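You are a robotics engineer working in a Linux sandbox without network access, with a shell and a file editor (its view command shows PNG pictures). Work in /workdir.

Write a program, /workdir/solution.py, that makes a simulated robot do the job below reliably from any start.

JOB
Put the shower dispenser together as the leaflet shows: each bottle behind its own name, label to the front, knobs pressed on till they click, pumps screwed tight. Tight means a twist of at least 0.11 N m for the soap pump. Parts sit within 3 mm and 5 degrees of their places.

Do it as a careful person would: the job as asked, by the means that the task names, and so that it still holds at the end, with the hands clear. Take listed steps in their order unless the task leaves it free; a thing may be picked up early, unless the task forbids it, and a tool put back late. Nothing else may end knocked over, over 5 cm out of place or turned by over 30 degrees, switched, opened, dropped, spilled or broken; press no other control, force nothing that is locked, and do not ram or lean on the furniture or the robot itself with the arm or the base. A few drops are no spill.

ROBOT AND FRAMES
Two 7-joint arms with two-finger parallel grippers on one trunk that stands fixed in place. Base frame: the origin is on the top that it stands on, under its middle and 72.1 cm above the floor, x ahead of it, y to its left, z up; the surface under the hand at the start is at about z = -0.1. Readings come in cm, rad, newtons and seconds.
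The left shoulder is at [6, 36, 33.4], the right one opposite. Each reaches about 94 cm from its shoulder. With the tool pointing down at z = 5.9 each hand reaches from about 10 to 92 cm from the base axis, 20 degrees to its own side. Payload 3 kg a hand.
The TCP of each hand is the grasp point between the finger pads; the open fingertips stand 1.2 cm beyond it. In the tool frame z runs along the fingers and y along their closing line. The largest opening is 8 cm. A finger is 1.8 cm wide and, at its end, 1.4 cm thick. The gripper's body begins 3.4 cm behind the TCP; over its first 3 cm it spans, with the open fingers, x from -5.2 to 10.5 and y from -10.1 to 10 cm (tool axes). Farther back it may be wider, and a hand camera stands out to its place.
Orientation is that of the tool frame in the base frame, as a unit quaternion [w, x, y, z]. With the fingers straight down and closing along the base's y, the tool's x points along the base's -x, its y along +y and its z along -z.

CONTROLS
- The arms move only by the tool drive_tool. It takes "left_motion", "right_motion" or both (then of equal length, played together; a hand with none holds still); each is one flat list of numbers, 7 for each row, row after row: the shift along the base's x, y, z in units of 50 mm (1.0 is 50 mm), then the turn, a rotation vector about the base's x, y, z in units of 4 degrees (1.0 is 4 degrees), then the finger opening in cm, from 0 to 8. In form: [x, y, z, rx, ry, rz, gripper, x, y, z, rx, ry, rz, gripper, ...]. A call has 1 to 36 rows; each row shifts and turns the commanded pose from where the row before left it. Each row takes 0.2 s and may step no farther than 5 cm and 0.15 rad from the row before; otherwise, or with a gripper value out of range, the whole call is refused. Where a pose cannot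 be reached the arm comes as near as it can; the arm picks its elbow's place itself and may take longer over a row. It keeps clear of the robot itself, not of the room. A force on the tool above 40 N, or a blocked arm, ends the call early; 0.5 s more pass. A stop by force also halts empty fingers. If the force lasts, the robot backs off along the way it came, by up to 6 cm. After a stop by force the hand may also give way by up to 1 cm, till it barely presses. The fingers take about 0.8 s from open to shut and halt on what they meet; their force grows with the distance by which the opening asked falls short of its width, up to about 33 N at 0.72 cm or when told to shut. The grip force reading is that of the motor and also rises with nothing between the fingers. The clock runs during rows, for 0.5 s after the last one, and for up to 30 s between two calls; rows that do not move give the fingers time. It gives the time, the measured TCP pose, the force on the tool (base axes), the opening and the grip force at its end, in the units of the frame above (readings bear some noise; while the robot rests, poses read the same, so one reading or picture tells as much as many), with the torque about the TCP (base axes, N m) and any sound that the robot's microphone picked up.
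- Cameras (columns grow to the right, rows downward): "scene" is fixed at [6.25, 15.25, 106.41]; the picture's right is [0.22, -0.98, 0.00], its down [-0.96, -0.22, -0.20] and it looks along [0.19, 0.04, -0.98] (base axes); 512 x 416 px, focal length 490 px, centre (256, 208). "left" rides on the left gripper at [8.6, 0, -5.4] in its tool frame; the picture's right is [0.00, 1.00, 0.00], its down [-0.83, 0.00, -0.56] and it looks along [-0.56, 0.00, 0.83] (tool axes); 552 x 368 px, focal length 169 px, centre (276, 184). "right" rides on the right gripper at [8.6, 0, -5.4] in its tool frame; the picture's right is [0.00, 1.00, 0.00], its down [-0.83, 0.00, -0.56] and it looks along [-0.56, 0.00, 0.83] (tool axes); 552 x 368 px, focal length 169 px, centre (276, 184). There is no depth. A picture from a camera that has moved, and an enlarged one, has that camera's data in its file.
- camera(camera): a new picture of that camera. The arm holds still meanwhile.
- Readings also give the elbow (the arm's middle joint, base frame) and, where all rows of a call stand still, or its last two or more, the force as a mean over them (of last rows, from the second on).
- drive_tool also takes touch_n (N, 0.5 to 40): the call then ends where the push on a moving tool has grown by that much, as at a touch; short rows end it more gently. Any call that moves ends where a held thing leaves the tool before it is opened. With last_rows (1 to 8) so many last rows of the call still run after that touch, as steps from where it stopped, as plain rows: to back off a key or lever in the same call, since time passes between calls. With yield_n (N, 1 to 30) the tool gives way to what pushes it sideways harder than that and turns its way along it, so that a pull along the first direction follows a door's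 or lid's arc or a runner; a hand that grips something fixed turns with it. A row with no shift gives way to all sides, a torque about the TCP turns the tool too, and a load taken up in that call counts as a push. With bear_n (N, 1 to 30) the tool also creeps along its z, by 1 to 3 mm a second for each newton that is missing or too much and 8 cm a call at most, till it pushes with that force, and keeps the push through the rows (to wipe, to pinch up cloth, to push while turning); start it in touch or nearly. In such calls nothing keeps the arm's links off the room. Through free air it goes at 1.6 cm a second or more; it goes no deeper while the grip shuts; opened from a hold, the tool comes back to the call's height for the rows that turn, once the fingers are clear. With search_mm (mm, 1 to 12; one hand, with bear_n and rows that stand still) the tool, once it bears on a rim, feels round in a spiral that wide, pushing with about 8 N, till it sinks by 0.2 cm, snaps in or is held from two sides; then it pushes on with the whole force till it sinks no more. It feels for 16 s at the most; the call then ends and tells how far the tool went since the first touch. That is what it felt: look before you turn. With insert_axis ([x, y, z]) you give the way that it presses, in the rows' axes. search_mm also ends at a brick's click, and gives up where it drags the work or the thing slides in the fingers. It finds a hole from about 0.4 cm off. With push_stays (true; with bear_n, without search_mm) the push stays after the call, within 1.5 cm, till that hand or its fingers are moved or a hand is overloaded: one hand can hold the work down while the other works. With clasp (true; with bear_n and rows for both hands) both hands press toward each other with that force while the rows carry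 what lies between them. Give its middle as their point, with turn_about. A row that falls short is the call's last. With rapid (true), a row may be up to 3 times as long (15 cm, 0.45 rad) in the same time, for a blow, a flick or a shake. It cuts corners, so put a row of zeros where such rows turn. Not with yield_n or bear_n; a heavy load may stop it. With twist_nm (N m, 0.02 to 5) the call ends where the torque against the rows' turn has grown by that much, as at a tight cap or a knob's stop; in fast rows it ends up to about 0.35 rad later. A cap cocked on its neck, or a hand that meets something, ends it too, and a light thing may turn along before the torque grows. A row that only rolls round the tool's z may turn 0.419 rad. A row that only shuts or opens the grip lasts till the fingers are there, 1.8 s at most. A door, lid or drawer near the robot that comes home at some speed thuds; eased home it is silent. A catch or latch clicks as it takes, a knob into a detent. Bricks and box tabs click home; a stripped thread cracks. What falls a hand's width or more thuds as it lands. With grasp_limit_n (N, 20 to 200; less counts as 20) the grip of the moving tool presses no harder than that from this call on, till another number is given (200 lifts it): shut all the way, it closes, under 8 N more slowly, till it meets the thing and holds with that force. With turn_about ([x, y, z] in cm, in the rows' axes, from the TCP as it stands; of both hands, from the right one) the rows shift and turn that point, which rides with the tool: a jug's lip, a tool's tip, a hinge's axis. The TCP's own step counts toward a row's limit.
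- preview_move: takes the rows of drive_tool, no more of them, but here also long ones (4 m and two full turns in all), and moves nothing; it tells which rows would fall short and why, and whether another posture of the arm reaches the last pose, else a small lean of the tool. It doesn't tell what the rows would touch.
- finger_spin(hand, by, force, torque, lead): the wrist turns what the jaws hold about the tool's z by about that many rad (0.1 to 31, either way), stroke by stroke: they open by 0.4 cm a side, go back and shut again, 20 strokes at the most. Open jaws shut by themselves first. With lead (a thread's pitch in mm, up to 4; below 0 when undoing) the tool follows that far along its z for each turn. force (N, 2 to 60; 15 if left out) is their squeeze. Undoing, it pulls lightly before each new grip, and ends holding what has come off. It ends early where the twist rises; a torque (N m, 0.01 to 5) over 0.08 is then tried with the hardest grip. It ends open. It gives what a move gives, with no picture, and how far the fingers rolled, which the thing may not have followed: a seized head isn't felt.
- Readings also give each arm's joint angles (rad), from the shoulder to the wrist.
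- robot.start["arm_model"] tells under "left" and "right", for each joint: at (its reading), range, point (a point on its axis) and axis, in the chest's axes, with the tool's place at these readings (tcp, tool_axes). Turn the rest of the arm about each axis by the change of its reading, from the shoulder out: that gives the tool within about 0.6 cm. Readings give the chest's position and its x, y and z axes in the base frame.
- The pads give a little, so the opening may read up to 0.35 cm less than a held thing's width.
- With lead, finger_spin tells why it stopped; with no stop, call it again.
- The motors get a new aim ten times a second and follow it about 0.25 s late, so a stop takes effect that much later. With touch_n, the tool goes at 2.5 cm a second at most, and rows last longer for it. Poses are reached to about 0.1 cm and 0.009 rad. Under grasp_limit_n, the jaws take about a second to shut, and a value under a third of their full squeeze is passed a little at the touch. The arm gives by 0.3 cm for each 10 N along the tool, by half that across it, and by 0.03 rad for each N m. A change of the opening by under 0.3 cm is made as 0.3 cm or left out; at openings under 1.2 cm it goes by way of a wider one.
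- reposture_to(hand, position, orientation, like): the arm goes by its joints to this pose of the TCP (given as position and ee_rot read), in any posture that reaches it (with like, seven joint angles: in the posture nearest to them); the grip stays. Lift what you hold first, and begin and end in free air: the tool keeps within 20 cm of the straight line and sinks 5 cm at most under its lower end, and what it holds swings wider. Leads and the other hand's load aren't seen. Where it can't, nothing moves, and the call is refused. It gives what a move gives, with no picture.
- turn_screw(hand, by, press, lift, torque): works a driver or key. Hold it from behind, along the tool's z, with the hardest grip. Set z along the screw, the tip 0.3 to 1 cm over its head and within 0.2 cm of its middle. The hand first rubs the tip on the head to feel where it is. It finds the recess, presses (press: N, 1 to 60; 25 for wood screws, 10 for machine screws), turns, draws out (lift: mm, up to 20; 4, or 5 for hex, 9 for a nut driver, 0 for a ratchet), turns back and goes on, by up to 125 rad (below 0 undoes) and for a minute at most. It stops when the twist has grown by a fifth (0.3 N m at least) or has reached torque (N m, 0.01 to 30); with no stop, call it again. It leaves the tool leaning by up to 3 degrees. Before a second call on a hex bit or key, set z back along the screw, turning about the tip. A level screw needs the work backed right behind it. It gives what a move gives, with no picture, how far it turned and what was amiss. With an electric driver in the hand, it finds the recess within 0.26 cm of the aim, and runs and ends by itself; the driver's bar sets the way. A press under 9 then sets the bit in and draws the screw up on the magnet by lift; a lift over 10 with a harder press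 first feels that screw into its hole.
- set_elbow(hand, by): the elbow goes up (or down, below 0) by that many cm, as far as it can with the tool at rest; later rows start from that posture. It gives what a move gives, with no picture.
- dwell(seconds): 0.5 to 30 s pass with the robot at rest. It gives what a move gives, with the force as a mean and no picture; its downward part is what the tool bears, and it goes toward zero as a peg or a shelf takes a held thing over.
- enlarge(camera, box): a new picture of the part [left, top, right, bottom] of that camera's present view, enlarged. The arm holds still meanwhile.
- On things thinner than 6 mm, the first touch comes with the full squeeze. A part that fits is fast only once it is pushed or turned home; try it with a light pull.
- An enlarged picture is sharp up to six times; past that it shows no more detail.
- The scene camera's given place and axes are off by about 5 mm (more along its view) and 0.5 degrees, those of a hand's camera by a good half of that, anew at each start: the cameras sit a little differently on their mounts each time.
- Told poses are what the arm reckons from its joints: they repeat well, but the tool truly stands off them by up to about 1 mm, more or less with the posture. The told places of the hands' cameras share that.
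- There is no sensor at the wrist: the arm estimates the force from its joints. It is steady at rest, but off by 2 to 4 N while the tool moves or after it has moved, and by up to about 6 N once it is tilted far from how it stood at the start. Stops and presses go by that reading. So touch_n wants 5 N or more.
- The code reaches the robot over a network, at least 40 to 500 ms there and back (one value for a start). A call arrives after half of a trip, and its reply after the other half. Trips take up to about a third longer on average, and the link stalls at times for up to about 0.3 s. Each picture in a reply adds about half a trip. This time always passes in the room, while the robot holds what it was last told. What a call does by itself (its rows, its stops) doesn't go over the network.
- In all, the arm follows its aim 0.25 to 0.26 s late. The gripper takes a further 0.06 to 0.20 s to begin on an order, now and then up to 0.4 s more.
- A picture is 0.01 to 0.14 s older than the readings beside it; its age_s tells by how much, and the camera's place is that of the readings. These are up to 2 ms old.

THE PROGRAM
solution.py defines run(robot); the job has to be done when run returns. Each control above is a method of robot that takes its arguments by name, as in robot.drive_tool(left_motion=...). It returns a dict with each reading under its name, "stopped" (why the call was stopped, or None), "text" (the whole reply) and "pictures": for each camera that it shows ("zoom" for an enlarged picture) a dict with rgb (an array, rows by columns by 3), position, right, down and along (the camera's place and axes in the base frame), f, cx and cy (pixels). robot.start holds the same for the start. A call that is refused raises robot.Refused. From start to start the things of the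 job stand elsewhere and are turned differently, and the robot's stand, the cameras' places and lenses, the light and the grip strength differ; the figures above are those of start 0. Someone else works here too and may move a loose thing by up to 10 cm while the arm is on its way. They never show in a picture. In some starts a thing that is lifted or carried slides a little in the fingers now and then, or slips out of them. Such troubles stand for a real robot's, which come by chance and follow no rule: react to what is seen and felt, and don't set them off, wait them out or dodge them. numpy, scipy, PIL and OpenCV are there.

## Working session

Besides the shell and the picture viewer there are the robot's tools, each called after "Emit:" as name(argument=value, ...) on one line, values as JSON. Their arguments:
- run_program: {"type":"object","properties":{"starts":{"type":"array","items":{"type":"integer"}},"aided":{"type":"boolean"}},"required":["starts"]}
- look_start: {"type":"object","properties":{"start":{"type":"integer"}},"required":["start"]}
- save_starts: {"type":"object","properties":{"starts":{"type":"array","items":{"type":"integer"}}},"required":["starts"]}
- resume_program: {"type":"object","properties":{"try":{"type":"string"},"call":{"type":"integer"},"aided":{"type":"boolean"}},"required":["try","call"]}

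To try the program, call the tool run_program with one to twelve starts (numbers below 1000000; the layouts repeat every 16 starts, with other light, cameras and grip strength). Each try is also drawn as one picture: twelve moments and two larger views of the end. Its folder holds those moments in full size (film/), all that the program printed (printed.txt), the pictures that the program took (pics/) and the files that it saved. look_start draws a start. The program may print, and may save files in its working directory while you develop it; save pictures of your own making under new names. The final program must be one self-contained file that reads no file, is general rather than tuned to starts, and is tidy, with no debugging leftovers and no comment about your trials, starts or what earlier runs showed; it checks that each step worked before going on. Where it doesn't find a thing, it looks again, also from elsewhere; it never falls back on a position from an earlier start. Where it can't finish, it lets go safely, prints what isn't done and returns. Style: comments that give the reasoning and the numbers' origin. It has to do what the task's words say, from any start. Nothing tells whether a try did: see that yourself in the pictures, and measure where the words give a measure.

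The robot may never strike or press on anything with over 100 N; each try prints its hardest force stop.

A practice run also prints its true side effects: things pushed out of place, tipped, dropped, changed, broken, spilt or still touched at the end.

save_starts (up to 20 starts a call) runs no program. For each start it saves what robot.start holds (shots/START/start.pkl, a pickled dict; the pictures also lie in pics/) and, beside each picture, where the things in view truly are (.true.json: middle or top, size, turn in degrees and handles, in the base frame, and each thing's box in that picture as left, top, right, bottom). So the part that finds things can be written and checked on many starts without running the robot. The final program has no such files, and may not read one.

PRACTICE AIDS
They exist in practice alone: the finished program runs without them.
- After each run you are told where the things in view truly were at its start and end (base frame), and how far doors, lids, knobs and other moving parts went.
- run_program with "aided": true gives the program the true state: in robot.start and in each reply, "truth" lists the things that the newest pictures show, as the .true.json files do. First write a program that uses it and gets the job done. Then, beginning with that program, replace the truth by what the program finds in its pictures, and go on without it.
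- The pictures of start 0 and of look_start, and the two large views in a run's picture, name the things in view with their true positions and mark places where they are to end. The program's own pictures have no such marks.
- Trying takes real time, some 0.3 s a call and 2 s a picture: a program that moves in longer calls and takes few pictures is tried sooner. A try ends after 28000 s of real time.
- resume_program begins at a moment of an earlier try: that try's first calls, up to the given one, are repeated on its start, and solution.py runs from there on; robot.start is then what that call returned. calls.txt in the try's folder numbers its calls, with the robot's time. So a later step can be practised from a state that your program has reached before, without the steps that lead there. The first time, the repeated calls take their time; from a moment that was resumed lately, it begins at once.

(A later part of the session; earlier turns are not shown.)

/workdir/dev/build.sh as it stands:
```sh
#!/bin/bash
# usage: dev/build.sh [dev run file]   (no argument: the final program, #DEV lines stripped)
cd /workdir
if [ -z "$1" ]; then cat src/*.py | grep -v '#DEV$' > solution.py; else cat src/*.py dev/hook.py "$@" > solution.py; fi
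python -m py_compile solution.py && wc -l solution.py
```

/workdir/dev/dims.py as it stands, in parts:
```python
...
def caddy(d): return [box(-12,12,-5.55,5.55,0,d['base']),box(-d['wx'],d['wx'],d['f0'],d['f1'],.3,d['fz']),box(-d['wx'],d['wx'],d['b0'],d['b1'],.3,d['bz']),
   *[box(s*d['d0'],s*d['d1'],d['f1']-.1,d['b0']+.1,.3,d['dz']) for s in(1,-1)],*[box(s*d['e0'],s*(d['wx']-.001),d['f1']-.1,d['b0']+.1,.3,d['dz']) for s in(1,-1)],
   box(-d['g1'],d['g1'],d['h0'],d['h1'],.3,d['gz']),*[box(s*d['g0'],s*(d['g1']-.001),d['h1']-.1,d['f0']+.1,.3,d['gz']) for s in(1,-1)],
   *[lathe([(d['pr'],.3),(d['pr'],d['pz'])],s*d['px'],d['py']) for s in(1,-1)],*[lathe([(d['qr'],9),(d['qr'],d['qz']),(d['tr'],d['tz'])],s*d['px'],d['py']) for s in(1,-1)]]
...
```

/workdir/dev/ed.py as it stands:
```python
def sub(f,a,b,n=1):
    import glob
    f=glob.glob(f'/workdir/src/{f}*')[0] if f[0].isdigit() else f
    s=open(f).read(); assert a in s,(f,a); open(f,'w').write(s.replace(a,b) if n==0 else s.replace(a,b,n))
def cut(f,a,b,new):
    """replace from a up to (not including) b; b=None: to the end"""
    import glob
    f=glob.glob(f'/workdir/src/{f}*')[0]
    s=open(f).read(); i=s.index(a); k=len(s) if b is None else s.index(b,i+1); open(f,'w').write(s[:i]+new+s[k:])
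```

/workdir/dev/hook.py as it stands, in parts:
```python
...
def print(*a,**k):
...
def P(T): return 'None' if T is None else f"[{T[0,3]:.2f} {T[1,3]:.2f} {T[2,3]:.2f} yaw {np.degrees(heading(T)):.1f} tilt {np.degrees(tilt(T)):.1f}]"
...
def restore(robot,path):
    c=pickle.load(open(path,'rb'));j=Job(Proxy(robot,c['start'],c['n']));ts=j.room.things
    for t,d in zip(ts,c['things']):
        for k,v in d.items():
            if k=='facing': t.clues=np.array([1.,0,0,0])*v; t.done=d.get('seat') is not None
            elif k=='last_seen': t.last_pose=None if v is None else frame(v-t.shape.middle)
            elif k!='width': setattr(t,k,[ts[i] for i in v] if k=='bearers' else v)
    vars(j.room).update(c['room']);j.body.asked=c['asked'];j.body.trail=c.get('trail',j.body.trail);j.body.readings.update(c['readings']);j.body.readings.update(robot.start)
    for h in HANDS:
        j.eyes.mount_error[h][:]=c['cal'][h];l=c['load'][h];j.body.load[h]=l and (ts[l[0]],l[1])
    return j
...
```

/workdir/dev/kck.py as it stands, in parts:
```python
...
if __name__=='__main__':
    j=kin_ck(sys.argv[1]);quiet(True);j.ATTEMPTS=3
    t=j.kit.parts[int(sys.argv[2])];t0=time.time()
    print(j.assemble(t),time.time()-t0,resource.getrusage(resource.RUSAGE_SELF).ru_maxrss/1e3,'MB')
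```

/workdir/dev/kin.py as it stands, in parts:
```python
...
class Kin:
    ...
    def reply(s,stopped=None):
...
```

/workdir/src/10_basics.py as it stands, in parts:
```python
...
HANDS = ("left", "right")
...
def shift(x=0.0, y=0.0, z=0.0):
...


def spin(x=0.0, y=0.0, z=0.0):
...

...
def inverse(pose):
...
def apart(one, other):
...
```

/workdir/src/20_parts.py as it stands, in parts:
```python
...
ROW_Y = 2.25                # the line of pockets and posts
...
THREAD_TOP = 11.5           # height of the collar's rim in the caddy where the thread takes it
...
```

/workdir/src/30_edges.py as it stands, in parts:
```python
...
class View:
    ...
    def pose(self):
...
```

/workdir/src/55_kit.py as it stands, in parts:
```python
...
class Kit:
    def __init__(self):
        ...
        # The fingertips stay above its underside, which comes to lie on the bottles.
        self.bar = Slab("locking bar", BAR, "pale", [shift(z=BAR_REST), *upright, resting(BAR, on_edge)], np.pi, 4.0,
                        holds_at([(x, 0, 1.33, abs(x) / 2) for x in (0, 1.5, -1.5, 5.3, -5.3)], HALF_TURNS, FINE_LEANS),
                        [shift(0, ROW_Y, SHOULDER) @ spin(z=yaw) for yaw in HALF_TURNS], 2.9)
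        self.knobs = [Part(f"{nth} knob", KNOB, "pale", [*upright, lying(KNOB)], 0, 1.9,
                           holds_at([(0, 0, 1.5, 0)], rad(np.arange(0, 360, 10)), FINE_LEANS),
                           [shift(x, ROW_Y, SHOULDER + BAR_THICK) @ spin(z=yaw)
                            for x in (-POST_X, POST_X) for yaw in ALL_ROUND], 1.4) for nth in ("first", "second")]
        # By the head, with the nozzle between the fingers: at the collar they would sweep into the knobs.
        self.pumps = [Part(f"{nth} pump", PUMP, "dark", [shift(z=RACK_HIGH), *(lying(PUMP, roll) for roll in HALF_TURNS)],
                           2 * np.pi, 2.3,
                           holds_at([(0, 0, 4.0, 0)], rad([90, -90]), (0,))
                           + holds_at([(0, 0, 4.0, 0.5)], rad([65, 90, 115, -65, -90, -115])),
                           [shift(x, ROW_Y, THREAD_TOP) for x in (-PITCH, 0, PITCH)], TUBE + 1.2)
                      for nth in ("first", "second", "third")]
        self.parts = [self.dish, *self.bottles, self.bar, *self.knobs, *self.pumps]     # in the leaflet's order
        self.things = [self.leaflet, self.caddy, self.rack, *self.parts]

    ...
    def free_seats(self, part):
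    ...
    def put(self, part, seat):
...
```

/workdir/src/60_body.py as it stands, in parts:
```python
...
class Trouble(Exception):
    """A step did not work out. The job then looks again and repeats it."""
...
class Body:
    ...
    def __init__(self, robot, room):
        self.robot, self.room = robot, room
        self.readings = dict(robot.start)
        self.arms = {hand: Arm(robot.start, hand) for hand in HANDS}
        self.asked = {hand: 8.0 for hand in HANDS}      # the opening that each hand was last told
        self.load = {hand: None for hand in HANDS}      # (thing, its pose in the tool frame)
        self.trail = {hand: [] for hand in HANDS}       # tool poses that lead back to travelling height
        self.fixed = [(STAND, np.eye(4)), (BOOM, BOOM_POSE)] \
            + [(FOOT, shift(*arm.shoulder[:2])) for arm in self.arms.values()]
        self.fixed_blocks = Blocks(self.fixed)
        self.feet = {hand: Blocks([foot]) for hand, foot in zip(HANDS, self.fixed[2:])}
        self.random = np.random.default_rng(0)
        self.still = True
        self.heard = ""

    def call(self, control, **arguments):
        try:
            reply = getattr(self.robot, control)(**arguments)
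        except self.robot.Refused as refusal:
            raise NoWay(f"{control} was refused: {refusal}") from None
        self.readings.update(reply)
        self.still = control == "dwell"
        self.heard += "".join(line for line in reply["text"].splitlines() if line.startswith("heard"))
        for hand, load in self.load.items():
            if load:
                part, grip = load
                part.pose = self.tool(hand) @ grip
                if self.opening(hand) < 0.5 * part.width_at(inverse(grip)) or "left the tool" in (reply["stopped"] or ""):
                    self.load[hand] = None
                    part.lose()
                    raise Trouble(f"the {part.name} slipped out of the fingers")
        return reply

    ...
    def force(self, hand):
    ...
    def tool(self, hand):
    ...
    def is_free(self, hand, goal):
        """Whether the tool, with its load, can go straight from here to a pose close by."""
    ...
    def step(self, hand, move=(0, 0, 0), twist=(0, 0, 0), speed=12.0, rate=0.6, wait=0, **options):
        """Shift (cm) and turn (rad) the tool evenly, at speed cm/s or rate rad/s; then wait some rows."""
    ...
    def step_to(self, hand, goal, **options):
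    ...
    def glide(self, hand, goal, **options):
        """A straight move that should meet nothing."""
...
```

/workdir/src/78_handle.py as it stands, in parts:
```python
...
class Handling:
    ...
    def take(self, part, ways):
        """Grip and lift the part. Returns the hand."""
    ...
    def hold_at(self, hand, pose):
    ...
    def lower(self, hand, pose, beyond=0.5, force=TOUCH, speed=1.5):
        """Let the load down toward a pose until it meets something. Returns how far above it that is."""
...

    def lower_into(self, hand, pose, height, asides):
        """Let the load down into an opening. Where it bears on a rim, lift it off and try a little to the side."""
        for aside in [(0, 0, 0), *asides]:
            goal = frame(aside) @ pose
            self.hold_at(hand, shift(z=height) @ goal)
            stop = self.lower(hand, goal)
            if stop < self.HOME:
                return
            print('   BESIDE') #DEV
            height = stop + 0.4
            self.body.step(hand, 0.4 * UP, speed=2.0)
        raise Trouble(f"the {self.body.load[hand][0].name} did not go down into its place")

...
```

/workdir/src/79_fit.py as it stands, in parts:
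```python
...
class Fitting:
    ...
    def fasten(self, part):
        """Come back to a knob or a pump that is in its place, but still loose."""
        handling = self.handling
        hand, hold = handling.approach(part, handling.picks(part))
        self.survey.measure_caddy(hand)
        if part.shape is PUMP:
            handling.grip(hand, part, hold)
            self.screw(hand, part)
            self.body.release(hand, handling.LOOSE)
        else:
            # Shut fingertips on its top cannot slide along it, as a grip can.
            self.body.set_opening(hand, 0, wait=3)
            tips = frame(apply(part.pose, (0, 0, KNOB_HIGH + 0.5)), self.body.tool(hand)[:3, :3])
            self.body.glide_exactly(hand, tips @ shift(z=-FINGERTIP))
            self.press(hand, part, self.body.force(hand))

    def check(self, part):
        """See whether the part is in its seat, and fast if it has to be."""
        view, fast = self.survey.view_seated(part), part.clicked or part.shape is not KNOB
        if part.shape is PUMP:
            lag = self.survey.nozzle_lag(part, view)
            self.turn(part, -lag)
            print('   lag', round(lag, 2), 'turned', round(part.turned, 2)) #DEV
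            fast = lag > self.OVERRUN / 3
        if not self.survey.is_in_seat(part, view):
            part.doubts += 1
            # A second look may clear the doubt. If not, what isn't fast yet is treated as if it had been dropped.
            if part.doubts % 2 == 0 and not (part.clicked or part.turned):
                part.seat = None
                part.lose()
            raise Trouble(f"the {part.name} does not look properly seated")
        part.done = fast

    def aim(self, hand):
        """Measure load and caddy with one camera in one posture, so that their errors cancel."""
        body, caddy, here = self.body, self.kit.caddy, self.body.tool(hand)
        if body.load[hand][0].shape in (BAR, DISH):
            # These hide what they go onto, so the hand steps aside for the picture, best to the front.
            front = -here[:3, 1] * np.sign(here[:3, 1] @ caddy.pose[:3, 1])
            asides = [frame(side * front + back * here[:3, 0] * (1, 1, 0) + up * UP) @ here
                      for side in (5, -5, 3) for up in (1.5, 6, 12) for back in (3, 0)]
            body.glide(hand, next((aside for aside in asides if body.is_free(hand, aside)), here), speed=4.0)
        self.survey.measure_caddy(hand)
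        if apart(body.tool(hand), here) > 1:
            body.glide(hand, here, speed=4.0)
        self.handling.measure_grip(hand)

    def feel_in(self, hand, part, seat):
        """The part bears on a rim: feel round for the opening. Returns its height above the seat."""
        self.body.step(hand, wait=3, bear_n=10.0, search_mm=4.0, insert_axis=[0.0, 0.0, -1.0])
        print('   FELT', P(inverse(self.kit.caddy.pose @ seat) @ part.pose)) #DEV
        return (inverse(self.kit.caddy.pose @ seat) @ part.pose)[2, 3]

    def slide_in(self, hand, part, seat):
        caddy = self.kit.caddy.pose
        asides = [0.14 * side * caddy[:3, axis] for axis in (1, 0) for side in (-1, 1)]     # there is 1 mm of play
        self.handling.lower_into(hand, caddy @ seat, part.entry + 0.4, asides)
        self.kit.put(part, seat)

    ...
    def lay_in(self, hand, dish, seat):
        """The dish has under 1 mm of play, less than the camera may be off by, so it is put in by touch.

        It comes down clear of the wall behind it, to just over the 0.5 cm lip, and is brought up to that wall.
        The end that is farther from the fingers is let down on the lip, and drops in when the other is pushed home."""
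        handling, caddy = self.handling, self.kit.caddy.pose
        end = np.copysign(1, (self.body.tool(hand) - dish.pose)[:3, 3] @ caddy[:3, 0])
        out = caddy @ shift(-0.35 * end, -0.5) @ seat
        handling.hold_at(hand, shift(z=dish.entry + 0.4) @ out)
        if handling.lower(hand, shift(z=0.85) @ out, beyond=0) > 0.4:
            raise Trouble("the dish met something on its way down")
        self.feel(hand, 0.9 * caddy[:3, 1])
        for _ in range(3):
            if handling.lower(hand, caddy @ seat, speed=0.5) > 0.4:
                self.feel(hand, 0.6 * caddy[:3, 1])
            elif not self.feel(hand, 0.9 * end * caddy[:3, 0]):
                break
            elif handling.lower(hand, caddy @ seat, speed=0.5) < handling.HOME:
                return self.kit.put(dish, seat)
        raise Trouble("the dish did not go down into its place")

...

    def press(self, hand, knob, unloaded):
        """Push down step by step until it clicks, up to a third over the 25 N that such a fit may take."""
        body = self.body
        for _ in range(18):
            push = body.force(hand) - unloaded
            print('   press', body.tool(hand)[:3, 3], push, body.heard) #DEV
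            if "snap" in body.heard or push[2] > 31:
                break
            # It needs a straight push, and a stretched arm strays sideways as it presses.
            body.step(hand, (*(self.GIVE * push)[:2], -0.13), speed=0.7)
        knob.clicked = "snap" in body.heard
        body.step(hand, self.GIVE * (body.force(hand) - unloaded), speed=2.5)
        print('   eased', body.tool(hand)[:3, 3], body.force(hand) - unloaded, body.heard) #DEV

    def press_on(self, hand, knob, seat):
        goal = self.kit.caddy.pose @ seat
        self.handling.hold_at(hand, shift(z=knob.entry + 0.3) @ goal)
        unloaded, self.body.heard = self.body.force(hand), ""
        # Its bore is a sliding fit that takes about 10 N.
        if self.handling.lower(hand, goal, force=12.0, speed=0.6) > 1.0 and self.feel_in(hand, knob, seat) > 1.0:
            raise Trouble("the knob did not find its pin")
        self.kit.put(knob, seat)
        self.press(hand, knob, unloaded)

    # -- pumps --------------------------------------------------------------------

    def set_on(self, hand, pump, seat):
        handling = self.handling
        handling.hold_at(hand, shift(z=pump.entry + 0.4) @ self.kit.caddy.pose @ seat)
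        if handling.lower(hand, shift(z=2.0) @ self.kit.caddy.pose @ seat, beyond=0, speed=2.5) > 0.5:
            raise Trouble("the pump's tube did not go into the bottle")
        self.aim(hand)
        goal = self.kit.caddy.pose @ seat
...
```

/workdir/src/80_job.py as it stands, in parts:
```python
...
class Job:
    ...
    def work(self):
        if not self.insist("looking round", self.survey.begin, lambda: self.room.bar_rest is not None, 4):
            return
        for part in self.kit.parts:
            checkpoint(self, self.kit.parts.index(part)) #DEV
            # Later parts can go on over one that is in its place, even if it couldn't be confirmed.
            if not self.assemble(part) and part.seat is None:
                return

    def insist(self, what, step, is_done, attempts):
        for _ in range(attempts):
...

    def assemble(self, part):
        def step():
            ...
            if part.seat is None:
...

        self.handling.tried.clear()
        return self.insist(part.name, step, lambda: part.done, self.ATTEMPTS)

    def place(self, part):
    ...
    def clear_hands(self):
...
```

```bash
cd /workdir && grep -o "heard: [a-z ,]*" runs/0[23]*/trace.txt | cut -d: -f3 | sort | uniq -c; grep "heard: .*\(pop\|crack\|click\)" runs/0[23]*/trace.txt | cut -c1-260; grep -c FELT runs/03[1-5]*/log.txt | grep -v ":0"; grep -B1 FELT runs/03[1-5]*/log.txt | cut -c6-120; cat src/20_parts.py
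```

```text
      1  pop
      1  pop 
      1  pop, pop, thud, thud 
     79  snap
     17  snap 
     17  thud
     10  thud 
      2  thud, thud
runs/020_start2/trace.txt:313 641.4 finger_spin {'hand': 'right', 'by': 6.28, 'force': 15, 'torque': 0.15, 'lead': 3} -> [41.67, -12.67, 14.66] F [2.2, 0.3, -0.1] M [0.04, 0.31, -0.02] w 2.32 19.4 heard: pop | fingers rolled: 2.234 | strokes: 3 | stopped: it h
runs/025_start8/trace.txt:437 697.7 drive_tool {'right_motion': ([0.0, 0.0, 10.85, 0.0, 0.0, 0.0], 11, 0.0)} -> [39.05, -9.83, 25.65] F [-1.4, 0.4, -0.9] M [-0.01, -0.24, 0.09] w 0.0 24.9 heard: pop, pop, thud, thud | stopped in row 11 (right hand): the held t
runs/039_start101/trace.txt:562 1050.6 drive_tool {'right_motion': ([0.0, 0.0, 0.0, 0.0, 0.0, 0.0], 4, 0.0), 'bear_n': 10.0, 'search_mm': 4.0, 'insert_axis': [0.0, 0.0, -1.0]} -> [33.33, -27.46, 15.01] F [4.1, -1.6, 4.8] M [0.07, -0.51, 0.01] w 2.24 42.2 the r
runs/031_start10/log.txt:2
runs/031_start11/log.txt:1
runs/031_start19/log.txt:2
runs/032_start8/log.txt:1
runs/033_start21/log.txt:1
runs/034_start20/log.txt:1
runs/035_start31/log.txt:3
runs/035_start38/log.txt:2
runs/035_start42/log.txt:1
031_start10/log.txt-   lowered [0.01 -0.05 0.43 yaw 0.0 tilt 0.3] [-5.  -0.9  0.8] True
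031_start10/log.txt:   FELT [-0.36 -0.23 0.36 yaw 0.1 tilt 0.6]

031_start10/log.txt-   lowered [0.06 -0.01 0.36 yaw -0.3 tilt 0.2] [-4.9 -2.2 -0.6] True
031_start10/log.txt:   FELT [0.18 -0.22 -0.01 yaw -0.3 tilt 0.8]

031_start11/log.txt-   lowered [0.10 -0.03 1.45 yaw 0.0 tilt 0.2] [ 0.  -1.3  1.9] True
031_start11/log.txt:   FELT [-0.16 0.15 0.28 yaw 0.0 tilt 0.3]

031_start19/log.txt-   lowered [-0.11 -0.01 0.32 yaw -0.0 tilt 0.6] [-3.1 -0.6  3.1] True
031_start19/log.txt:   FELT [-0.54 -0.11 0.33 yaw -0.2 tilt 1.0]

031_start19/log.txt-   lowered [-0.05 -0.03 0.32 yaw -0.1 tilt 0.3] [-1.5 -0.5  0.7] True
031_start19/log.txt:   FELT [-0.32 -0.29 0.38 yaw -0.3 tilt 1.6]

032_start8/log.txt-   lowered [0.02 -0.03 1.36 yaw 0.1 tilt 0.3] [-3.1  1.8  1. ] True
032_start8/log.txt:   FELT [-0.24 0.00 0.78 yaw -0.0 tilt 0.6]

033_start21/log.txt-   lowered [0.06 -0.00 1.16 yaw 0.2 tilt 0.4] [0.5 0.7 0.9] True
033_start21/log.txt:   FELT [-0.04 0.00 0.23 yaw 0.1 tilt 0.8]

034_start20/log.txt-   lowered [0.06 -0.03 1.22 yaw -0.1 tilt 0.3] [ 1.  -0.3 -0.6] True
034_start20/log.txt:   FELT [0.05 0.13 0.25 yaw 0.0 tilt 0.9]

035_start31/log.txt-   lowered [0.16 -0.01 1.58 yaw 0.2 tilt 0.2] [-1.7  1.8 -0.3] True
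035_start31/log.txt:   FELT [-0.21 0.00 0.68 yaw 0.2 tilt 0.4]

035_start31/log.txt-   lowered [0.02 0.03 1.13 yaw -0.2 tilt 0.2] [-3.   2.  -2.5] True
035_start31/log.txt:   FELT [-0.18 -0.16 -0.06 yaw -1.0 tilt 0.6]

035_start31/log.txt-   lowered [0.04 0.07 1.11 yaw -0.3 tilt 0.4] [-0.3  0.7  0.5] True
035_start31/log.txt:   FELT [-0.06 0.04 -0.15 yaw -0.9 tilt 0.6]

035_start38/log.txt-   lowered [0.08 -0.04 1.31 yaw -0.2 tilt 0.1] [-0.1  0.2 -1.6] True
035_start38/log.txt:   FELT [-0.18 -0.12 0.05 yaw 0.1 tilt 0.6]

035_start38/log.txt-   lowered [-0.08 0.07 1.04 yaw -0.1 tilt 0.1] [-2.8 -0.6  0.8] True
035_start38/log.txt:   FELT [0.13 0.14 -0.12 yaw -1.1 tilt 1.3]

035_start42/log.txt-   lowered [-0.07 -0.04 1.58 yaw 0.4 tilt 0.2] [-0.6  0.3 -0.2] True
035_start42/log.txt:   FELT [-0.38 0.16 1.53 yaw 0.1 tilt 0.4]
# ---------------------------------------------------------------------------
# The parts. Sizes (cm) are measured from calibrated close-up pictures.
# A part's origin is under its middle, x runs along it and -y is its front.
# ---------------------------------------------------------------------------

FLOOR = 0.8                 # of the caddy's pockets
ROW_Y = 2.25                # the line of pockets and posts
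PITCH = 6.8                 # from pocket to pocket
POST_X = 10.8
SHOULDER = 9.8              # of the seated bottles: the bar lies on it
BAR_THICK = 0.8
BAR_REST = 0.9              # height of the wooden rest that the bar comes on
BOTTLE_HIGH = 11.9
KNOB_HIGH = 2.0
FINGERTIP = 1.2             # beyond the grasp point
DISH_Y = -2.85
RIB_PITCH = 1.58            # of the ribs in the dish
RACK_HIGH = 9.4             # the pumps' collars stand on the rack's top
PUMP_TOP = 4.5              # above the collar's lower rim, which is the pump's origin
TUBE = 8.8                  # below it
THREAD_TOP = 11.5           # height of the collar's rim in the caddy where the thread takes it
LEAD = 0.3                  # of the thread, per turn
THREAD = 4 * np.pi          # it is two turns long, so the nozzle ends as it was set on

CADDY = Shape([
    box(-12, 12, -5.55, 5.55, 0, 0.55),
    box(-9.8, 9.8, -0.77, -0.43, 0.3, 4.1),
    box(-9.8, 9.8, 4.95, 5.25, 0.3, 4.75),
    box(-9.7, 9.7, -5.15, -4.95, 0.3, 1.0),
    *[solid for s in (1, -1) for solid in (
        box(s * 2.7, s * 4.1, -0.5, 5.0, 0.3, 3.45),
        box(s * 9.5, s * 9.79, -0.5, 5.0, 0.3, 3.45),
        box(s * 9.5, s * 9.69, -5.0, -0.6, 0.3, 1.0),
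        lathe([(0.6, 0.3), (0.6, 9.7)], s * POST_X, ROW_Y, 20),
        lathe([(0.4, 9), (0.4, 11.65), (0.26, 11.95)], s * POST_X, ROW_Y, 20))]], 0.5)
# Openings are drawn as thin lids, which gives their rims as edges.
DISH = Shape([rounded(9.4, 2.0, 0.5, [(0.2, 0), (0, 0.4), (0, 1.4), (0.1, 1.5)]),
              rounded(9.08, 1.68, 0.2, [(0, 1.45), (0, 1.501)])])
BOTTLE = Shape([rounded(2.6, 2.6, 0.5, [(0.49, 0), (0.25, 0.07), (0.07, 0.25), (0, 0.5),
                                        (0, 8.5), (0.07, 8.75), (0.25, 8.93), (0.49, 9)]),
                lathe([(1.2, 8.5), (1.2, 11.8), (1.1, BOTTLE_HIGH)]),
                lathe([(0.89, 11.85), (0.89, BOTTLE_HIGH + 0.001)])], 0.25)
BAR = Shape([box(-12, 12, -2, 2, 0, BAR_THICK),
             *[lathe([(r, 0.75), (r, BAR_THICK + 0.001)], x)
               for x, r in ((-POST_X, 0.46), (-PITCH, 1.29), (0, 1.29), (PITCH, 1.29), (POST_X, 0.46))]])
KNOB = Shape([lathe([(0.95, 0), (0.95, 1.55), (0.8, 1.83), (0.4, KNOB_HIGH)]),
              lathe([(0.42, -0.001), (0.42, 0.05)])], 0.12)
PUMP = Shape([lathe([(1.6, 0), (1.6, 1.8), (1.42, 2.1)]),
              lathe([(0.44, 1), (0.44, 3.6)]),
              lathe([(1.15, 3.3), (1.15, 4.4), (1.06, PUMP_TOP)]),
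              box(-0.39, 0.39, -3.58, -0.5, 3.75, 4.3),
              lathe([(0.25, -TUBE), (0.25, 1)], sides=12),
              lathe([(0.48, -1.8), (0.48, 1)], sides=12)], 0.2)
NOZZLE = Shape(PUMP.solids[3:4], 0.2)
RACK_HOLES = [(x, 0, RACK_HIGH) for x in (-7, 0, 7)]
RACK = Shape([box(-10.5, 10.5, -2.1, 2.1, 8.5, RACK_HIGH),
              box(-10.49, -9.5, -2.09, 2.09, 0, 9), box(9.5, 10.49, -2.09, 2.09, 0, 9),
              *[lathe([(0.58, z - 0.05), (0.58, z + 0.001)], x) for x, _, z in RACK_HOLES]], 0.4)
LEAFLET_LEAN = shift(0, -9.65, 0.15) @ spin(x=rad(-30))
LEAFLET = Shape([apply(LEAFLET_LEAN, box(-21, 21, 0, 0.2, 0, 30.4))], 1.5)
LEAFLET_BERTH = Shape([box(-23, 23, -0.8, 2, 0, 32)], 30)      # it is only seen from afar, so it gets more room

# One finger, from its pad's face (y = 0) outward, in tool axes: dark pad, metal tip, shank.
FINGER = Shape([np.array([(s * x, y, z) for s in (1, -1) for x, y, z in corners]) for corners in (
    ((0.88, 0, -0.54), (1.09, 0.83, -0.71), (0.88, 0, 0.8), (0.7, 0, 1.11), (0.4, 0, 1.21),
     (1.09, 0.83, 0.74), (0.85, 0.83, 1.0)),
    ((1.08, 0.8, -0.7), (1.08, 1.29, -0.7), (1.08, 0.8, 0.74), (1.08, 1.29, 0.64), (0.85, 1.25, 0.95)),
    ((1.07, 0.69, -0.72), (1.07, 1.43, -0.72), (1.07, 1.85, -2.6), (1.07, 2.6, -2.6),
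     (1.07, 1.85, -3.7), (1.07, 2.6, -3.7)))], 0.08)
PALM = Shape([box(-2.2, 2.2, -30, 30, -9, -3.55)], 9)
```

```bash
cd /workdir/dev && python - <<'EOF'
from ed import *
sub('60','''        self.heard = ""
''','''        self.catches = 0        # how many knobs have been heard to snap on, and not to pop off again
''')
sub('60','''        self.heard += "".join(line for line in reply["text"].splitlines() if line.startswith("heard"))
''','''        heard = "".join(line for line in reply["text"].splitlines() if line.startswith("heard"))
        self.catches += heard.count("snap") - heard.count("pop")
''')
sub('79','''            self.press(hand, part, self.body.force(hand))
''','''            self.press(hand, part, self.body.force(hand), self.body.catches)
''')
sub('79','''        part.done = fast
''','''        part.done, part.doubts = fast, 0
''')
sub('79','''            body.glide(hand, next((aside for aside in asides if body.is_free(hand, aside)), here), speed=4.0)
''','''            body.step_to(hand, next((aside for aside in asides if body.is_free(hand, aside)), here), speed=4.0)
''')
cut('79','    def feel_in(','    def slide_in','')
sub('79','''            if handling.lower(hand, caddy @ seat, speed=0.5) > 0.4:''','''            if handling.lower(hand, caddy @ seat, speed=0.5) > 0.55:''')
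sub('79','to just over the 0.5 cm lip','to just over the 0.7 cm lip')
cut('79','    def press(self','    # -- pumps','''    def press(self, hand, knob, unloaded, catches):
        """Push down step by step until it clicks, up to a third over the 25 N that such a fit may take."""
        body = self.body
        for _ in range(18):
            push = body.force(hand) - unloaded
            print('   press', body.tool(hand)[:3, 3], push, body.catches) #DEV
            if body.catches > catches or push[2] > 31:
                break
            # It needs a straight push, and a stretched arm strays sideways as it presses.
            body.step(hand, (*(self.GIVE * push)[:2], -0.13), speed=0.7)
        body.step(hand, self.GIVE * (body.force(hand) - unloaded), speed=2.5)
        knob.clicked = body.catches > catches
        print('   eased', body.tool(hand)[:3, 3], body.force(hand) - unloaded, body.catches) #DEV

    def press_on(self, hand, knob, seat):
        body, goal = self.body, self.kit.caddy.pose @ seat
        self.handling.hold_at(hand, shift(z=knob.entry + 0.3) @ goal)
        unloaded, catches = body.force(hand), body.catches
        # Its bore is a sliding fit that takes about 10 N. If it bears on the pin's tip, the hand feels round.
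        if self.handling.lower(hand, goal, force=12.0, speed=0.6) > 1.0:
            body.step(hand, wait=3, bear_n=10.0, search_mm=4.0, insert_axis=[0.0, 0.0, -1.0])
            print('   FELT', P(inverse(goal) @ knob.pose)) #DEV
            if knob.pose[2, 3] > goal[2, 3] + 1.0:
                raise Trouble("the knob did not find its pin")
        self.kit.put(knob, seat)
        self.press(hand, knob, unloaded, catches)

''')
sub('79','''        goal = self.kit.caddy.pose @ seat
        handling.hold_at(hand, shift(z=1.5) @ goal)
        if handling.lower(hand, goal, speed=1.0) > 0.4 and self.feel_in(hand, pump, seat) > 0.4:
            raise Trouble("the pump's collar did not go over the neck")
''','''        # It is not rubbed round on the neck, since a rocking bottle levers the bar against the knobs.
        asides = [(0.12 * x, 0.12 * y, 0) for x, y in itertools.product((0, 1, -1), repeat=2)][1:]
        handling.lower_into(hand, self.kit.caddy.pose @ seat, 1.5, sorted(asides, key=np.linalg.norm), speed=1.0)
''')
sub('78','def lower_into(self, hand, pose, height, asides):','def lower_into(self, hand, pose, height, asides, speed=1.5):')
sub('78','            stop = self.lower(hand, goal)\n','            stop = self.lower(hand, goal, speed=speed)\n')
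sub('80','''            if not self.assemble(part) and part.seat is None:
                return
''','''            if not self.assemble(part) and part.seat is None:
                return
            self.secure_knobs(part)
''')
sub('80','    def assemble(self, part):','    def assemble(self, part, attempts=ATTEMPTS):')
sub('80','''lambda: part.done, self.ATTEMPTS)
''','''lambda: part.done, attempts)

    def secure_knobs(self, latest):
        """A pop tells that a knob has come out of its catch: most likely the one next to the latest part."""
        knobs = sorted((knob for knob in self.kit.knobs if knob.clicked), key=lambda knob: apart(knob.seat, latest.seat))
        if self.body.catches >= len(knobs):
            return
        print("A knob has popped loose, so it is pressed on again.")
        for attempts, knob in itertools.product((1, 6), knobs):
            if self.body.catches < len(knobs):
                knob.clicked = knob.done = False
                self.assemble(knob, attempts)
        for knob in knobs:
            knob.clicked = knob.done = self.body.catches >= len(knobs)
''')
EOF
sed -i "s/j.body.asked=c\['asked'\];/j.body.asked=c['asked'];j.body.catches=sum(k.clicked for k in j.kit.knobs);/" hook.py
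sed -i "s/j.ATTEMPTS=3/pass/; s/j.assemble(t),time/j.assemble(t,3),time/" kck.py; grep -n ATTEMPTS *.py
cd ..; grep -h -A1 "lowered" runs/039*/log.txt | grep -B1 turned | grep lowered | awk '{print $4}' | sort -n | tr '\n' ' '; tail -3 runs/039_start101/calls.txt; tail -5 runs/039_start101/log.txt; cat dev/r1.py
```

```text
kfall.py:19:        j=kin_job(s,0);t0=time.time();res=[];ok='OK';j.ATTEMPTS=5
r3.py:20:    b.call=dropping;j.ATTEMPTS=6
t.py:3:t.pose=shift(z=.25)@t.pose;j.ATTEMPTS=1;quiet(True);j.assemble(t)
t11.py:2:j=kin_ck('../runs/033_start20/ck_t191.pkl');quiet(True);j.ATTEMPTS=4
-0.10 -0.09 -0.07 -0.07 -0.07 -0.05 -0.05 -0.04 -0.04 -0.04 -0.04 -0.04 -0.04 -0.04 -0.03 -0.03 -0.03 -0.03 -0.02 -0.02 -0.02 -0.02 -0.02 -0.02 -0.01 -0.01 -0.01 0.00 0.01 0.01 0.01 0.01 0.02 601 1135.1 s dwell
602 1135.3 s enlarge
603 1136.1 s enlarge
   nozzle [0.3 0.3 0.3 0.4 0.3 0.3 0.3 0.3 0.3 0.5 0.6 0.8 0.4 0.4 0.3 0.3 0.4 0.3 0.2 0.3 0.2]
   lag 0.47 turned 12.59
   seat third pump [-0.01 0.00 -0.01 yaw 0.3 tilt 0.0] 0.8 [-0.00 0.02 -0.09 yaw 0.5 tilt 0.5] 0.82
The dispenser is put together.
cpu 72.077056434
def run(robot):
    j=restore(robot,'/workdir/runs/035_start24/ck_0.pkl');b=j.body;H=j.handling;k=j.kit
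    def tr():
        return [(t['centre'],t['yaw'],t.get('tilt'),t.get('foot_top_z')) for t in b.readings['truth'] if 'dish' in t['name'] or 'caddy' in t['name']]
    def lay_in(hand,dish,seat):
        C=k.caddy.pose;G=C@seat
        def rep(tag): builtins.print(tag,P(inverse(C@shift(0,DISH_Y,FLOOR))@dish.pose),b.force(hand)@C[:3,:3],bool(b.readings['stopped']),tr())
        builtins.print(P(inverse(b.load[hand][1])),P(seat),[t for t in b.readings['truth'] if 'dish' in t['name']])
        at=lambda x,y,z:H.hold_at(hand,C@shift(x,y,z)@seat)
        def push(x,y,z,f=5.,sp=.3): b.step(hand,C[:3,:3]@(x,y,z),speed=sp,touch_n=f);rep(f'push {x} {y} {z}')
        at(0,-.6,3.7);at(0,-.6,1.0);push(0,0,-1.2)
        at(0,-.6,0.9);push(0,1,0)
        at(0,0,.9);at(.35,0,.9);push(0,0,-1.2)
        push(-.8,0,0);push(0,0,-.7)
        for _ in range(2):
            push(.6,0,0);push(-.6,0,0);push(0,.6,0);push(0,-.6,0)
        push(0,0,-.5)
        push(.6,0,0,12.);push(0,-.6,0,12.)
        k.put(dish,seat)
    j.fitting.lay_in=lay_in
    j.assemble(k.dish)
```

```bash
cd /workdir/dev && python - <<'EOF'
from ed import *
sub('55','''        # By the head, with the nozzle between the fingers: at the collar they would sweep into the knobs.
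''','''        # By the head, with the nozzle between the fingers: at the collar they would sweep into the knobs.
        # Tightening turns a bottle through its play of about 2 degrees, so the nozzle starts a little ahead.
''')
sub('55','[shift(x, ROW_Y, THREAD_TOP) for x','[shift(x, ROW_Y, THREAD_TOP) @ spin(z=0.02) for x')
EOF
cat > r1.py <<'EOF'
def run(robot):
    j=restore(robot,'/workdir/runs/039_start101/ck_9.pkl');b=j.body;k=j.kit
    p=k.pumps[2];k.put(p,k.free_seats(p)[0]@shift(z=-.6));p.done=True;p.turned=12.6
    b.asked={h:8. for h in HANDS};b.trail={h:[] for h in HANDS};b.catches=1
    j.secure_knobs(k.pumps[1])
    j.clear_hands();print([x.done for x in k.parts],b.catches)
EOF
cd ..; dev/build.sh dev/r1.py
```

```text
2873 solution.py
```

Emit:
resume_program(try="039_start101", call=603, aided=true)

```text
start 101: the program ran to its end; ended at 1232 s after 75 calls; force stops 0; side effects: none; picture: runs/040_start101/film.png
truly, at the start (base frame, cm): dispenser caddy middle [29.7, -21.5, 5.4], turned -74.0 degrees; drip dish middle [20.1, -53.7, 0.2], turned -96.0 degrees; shampoo bottle middle [14.5, -3.4, 5.4], turned -66.0 degrees; conditioner bottle middle [20.9, 10.4, 5.4], turned -86.0 degrees; body wash bottle middle [15.5, -12.6, 5.4], turned -84.0 degrees; locking bar middle [37.3, 5.4, 0.7], turned -93.0 degrees; lock knob middle [31.0, -39.0, 0.4], turned -97.0 degrees; lock knob middle [14.9, -46.6, 0.4], turned -87.0 degrees; soap pump middle [34.7, -44.5, 6.7], turned -93.0 degrees; soap pump middle [34.3, -51.5, 6.7], turned -93.0 degrees; soap pump middle [34.0, -58.5, 6.7], turned -93.0 degrees; leaflet middle [52.8, -14.6, 12.7], turned -92.0 degrees
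truly, at the end (base frame, cm): dispenser caddy middle [29.7, -21.5, 5.4], turned -74.0 degrees; drip dish middle [27.0, -22.4, 1.0], turned 106.0 degrees; shampoo bottle middle [29.9, -14.4, 6.2], turned -74.0 degrees; conditioner bottle middle [31.8, -20.9, 6.2], turned -74.0 degrees; body wash bottle middle [33.8, -27.4, 6.2], turned -74.0 degrees; locking bar middle [31.9, -20.8, 9.6], turned 107.0 degrees; lock knob middle [34.9, -31.3, 11.1], turned 60.0 degrees; lock knob middle [28.8, -10.5, 11.1], turned 17.0 degrees; soap pump middle [30.9, -20.6, 8.2], turned -103.0 degrees; soap pump middle [29.0, -14.6, 8.2], turned -74.0 degrees; soap pump middle [34.7, -27.9, 8.3], turned 64.0 degrees; leaflet middle [52.8, -14.6, 12.7], turned -92.0 degrees
A knob has popped loose, so it is pressed on again.
[True, True, True, True, True, True, True, np.True_, np.True_, True] 2
```

```bash
cd /workdir; ls runs | tail -20; cat runs/040_start101/log.txt | tail -40; ls runs/040_start101; wc -l src/*
```

```text
035_start41
035_start42
036_start24
037_start23
037_start28
038_start44
038_start55
039_start100
039_start101
039_start102
039_start103
039_start104
039_start105
039_start106
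039_start107
039_start108
039_start109
039_start110
039_start111
040_start101
   caddy [-0.01 -0.12 -0.08 yaw 0.0 tilt 0.0] 0.66 [-0.01 -0.12 -0.08 yaw 0.1 tilt 0.0] 0.66
   press [ 28.62 -10.36  13.82] [0. 0. 0.] 1
   press [ 28.65 -10.33  13.66] [0.2 0.3 0.4] 1
   press [ 28.62 -10.35  13.58] [0.  0.2 0.6] 1
   press [ 28.62 -10.32  13.41] [-0.4  0.1  1. ] 1
   press [ 28.64 -10.32  13.33] [-0.5  0.2  1.7] 1
   press [ 28.64 -10.32  13.32] [-1.1  1.2  5.5] 1
   press [ 28.63 -10.32  13.32] [0.4 1.  7.6] 1
   press [ 28.64 -10.32  13.32] [-2.2  3.3 10.7] 1
   press [ 28.63 -10.32  13.31] [-1.2  0.8 14. ] 1
   press [ 28.63 -10.32  13.31] [-1.7  1.6 16.4] 1
   press [ 28.63 -10.32  13.3 ] [-2.1  2.6 18.7] 1
   press [ 28.62 -10.32  13.3 ] [-0.2  1.9 20.2] 1
   press [ 28.62 -10.32  13.3 ] [-0.8  3.3 24.8] 1
   press [ 28.62 -10.31  13.3 ] [-2.   1.9 26.6] 1
   press [ 28.62 -10.31  13.29] [-0.1  1.3 28.1] 1
   press [ 28.62 -10.31  13.29] [-0.8  2.9 32.6] 1
   eased [ 28.6  -10.28  13.32] [ 2.7 -4.2 10. ] 1
   caddy [-0.01 0.07 -0.03 yaw 0.1 tilt 0.0] 0.69 [-0.01 0.07 -0.03 yaw 0.1 tilt 0.0] 0.7
   seat first knob [-0.02 -0.07 0.00 yaw 0.0 tilt 0.0] 0.79 [0.00 -0.02 0.06 yaw 0.0 tilt 0.6] 0.74
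take second knob left 0.7 [0.00 0.00 1.50 yaw -70.0 tilt 171.4] [ 1.19  0.93 -0.02  1.18 -0.03  1.18 -0.27]
   legs 2 drift [-0.03  0.    0.04 -0.01 -0.04  0.01  0.02]
   caddy [0.04 0.04 0.04 yaw -0.0 tilt 0.0] 0.64 [0.05 0.04 0.04 yaw -0.0 tilt 0.0] 0.63
   press [ 34.97 -31.5   13.88] [0. 0. 0.] 1
   press [ 34.94 -31.38  13.71] [0.  0.2 0.3] 1
   press [ 34.94 -31.39  13.6 ] [-0.1  0.2  0.4] 1
   press [ 34.94 -31.4   13.49] [-0.1  0.2  0.9] 1
   press [ 34.95 -31.42  13.47] [-0.3  0.1  2.9] 1
   press [ 34.95 -31.45  13.46] [-0.3  0.3  4.8] 1
   press [ 34.97 -31.48  13.43] [-0.7  0.   7.7] 1
   press [ 34.95 -31.47  13.41] [-0.5  0.   9.2] 1
   press [ 34.96 -31.48  13.4 ] [-0.2 -0.2 10.2] 1
   press [ 34.96 -31.48  13.39] [-0.6  1.5 12.6] 1
   press [ 34.96 -31.48  13.39] [-1.1  2.7 14.6] 1
   press [ 34.97 -31.48  13.39] [-1.5  3.6 16.4] 1
   press [ 34.95 -31.45  13.3 ] [-0.4  2.2 17.6] 2
   eased [ 34.96 -31.39  13.34] [ 0.4 -0.1  8.6] 2
   caddy [-0.07 -0.09 -0.05 yaw 0.1 tilt 0.0] 0.69 [-0.08 -0.09 -0.05 yaw 0.1 tilt 0.0] 0.69
   seat second knob [0.00 -0.01 0.00 yaw 0.0 tilt 0.0] 0.81 [0.04 0.08 0.11 yaw 0.0 tilt 0.5] 0.77
[True, True, True, True, True, True, True, np.True_, np.True_, True] 2
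calls.txt
film
film.png
log.txt
pics
printed.txt
solution.py
trace.txt
v001_caddy.jpg
v002_caddy.jpg
v003_seat.jpg
v004_caddy.jpg
v005_caddy.jpg
v006_seat.jpg
   154 src/10_basics.py
    72 src/20_parts.py
   160 src/30_edges.py
    95 src/40_arm.py
   116 src/45_room.py
   249 src/50_find.py
   222 src/55_kit.py
   410 src/60_body.py
   112 src/62_route.py
   192 src/70_eyes.py
   376 src/75_survey.py
   292 src/78_handle.py
   212 src/79_fit.py
   145 src/80_job.py
  2807 total
```

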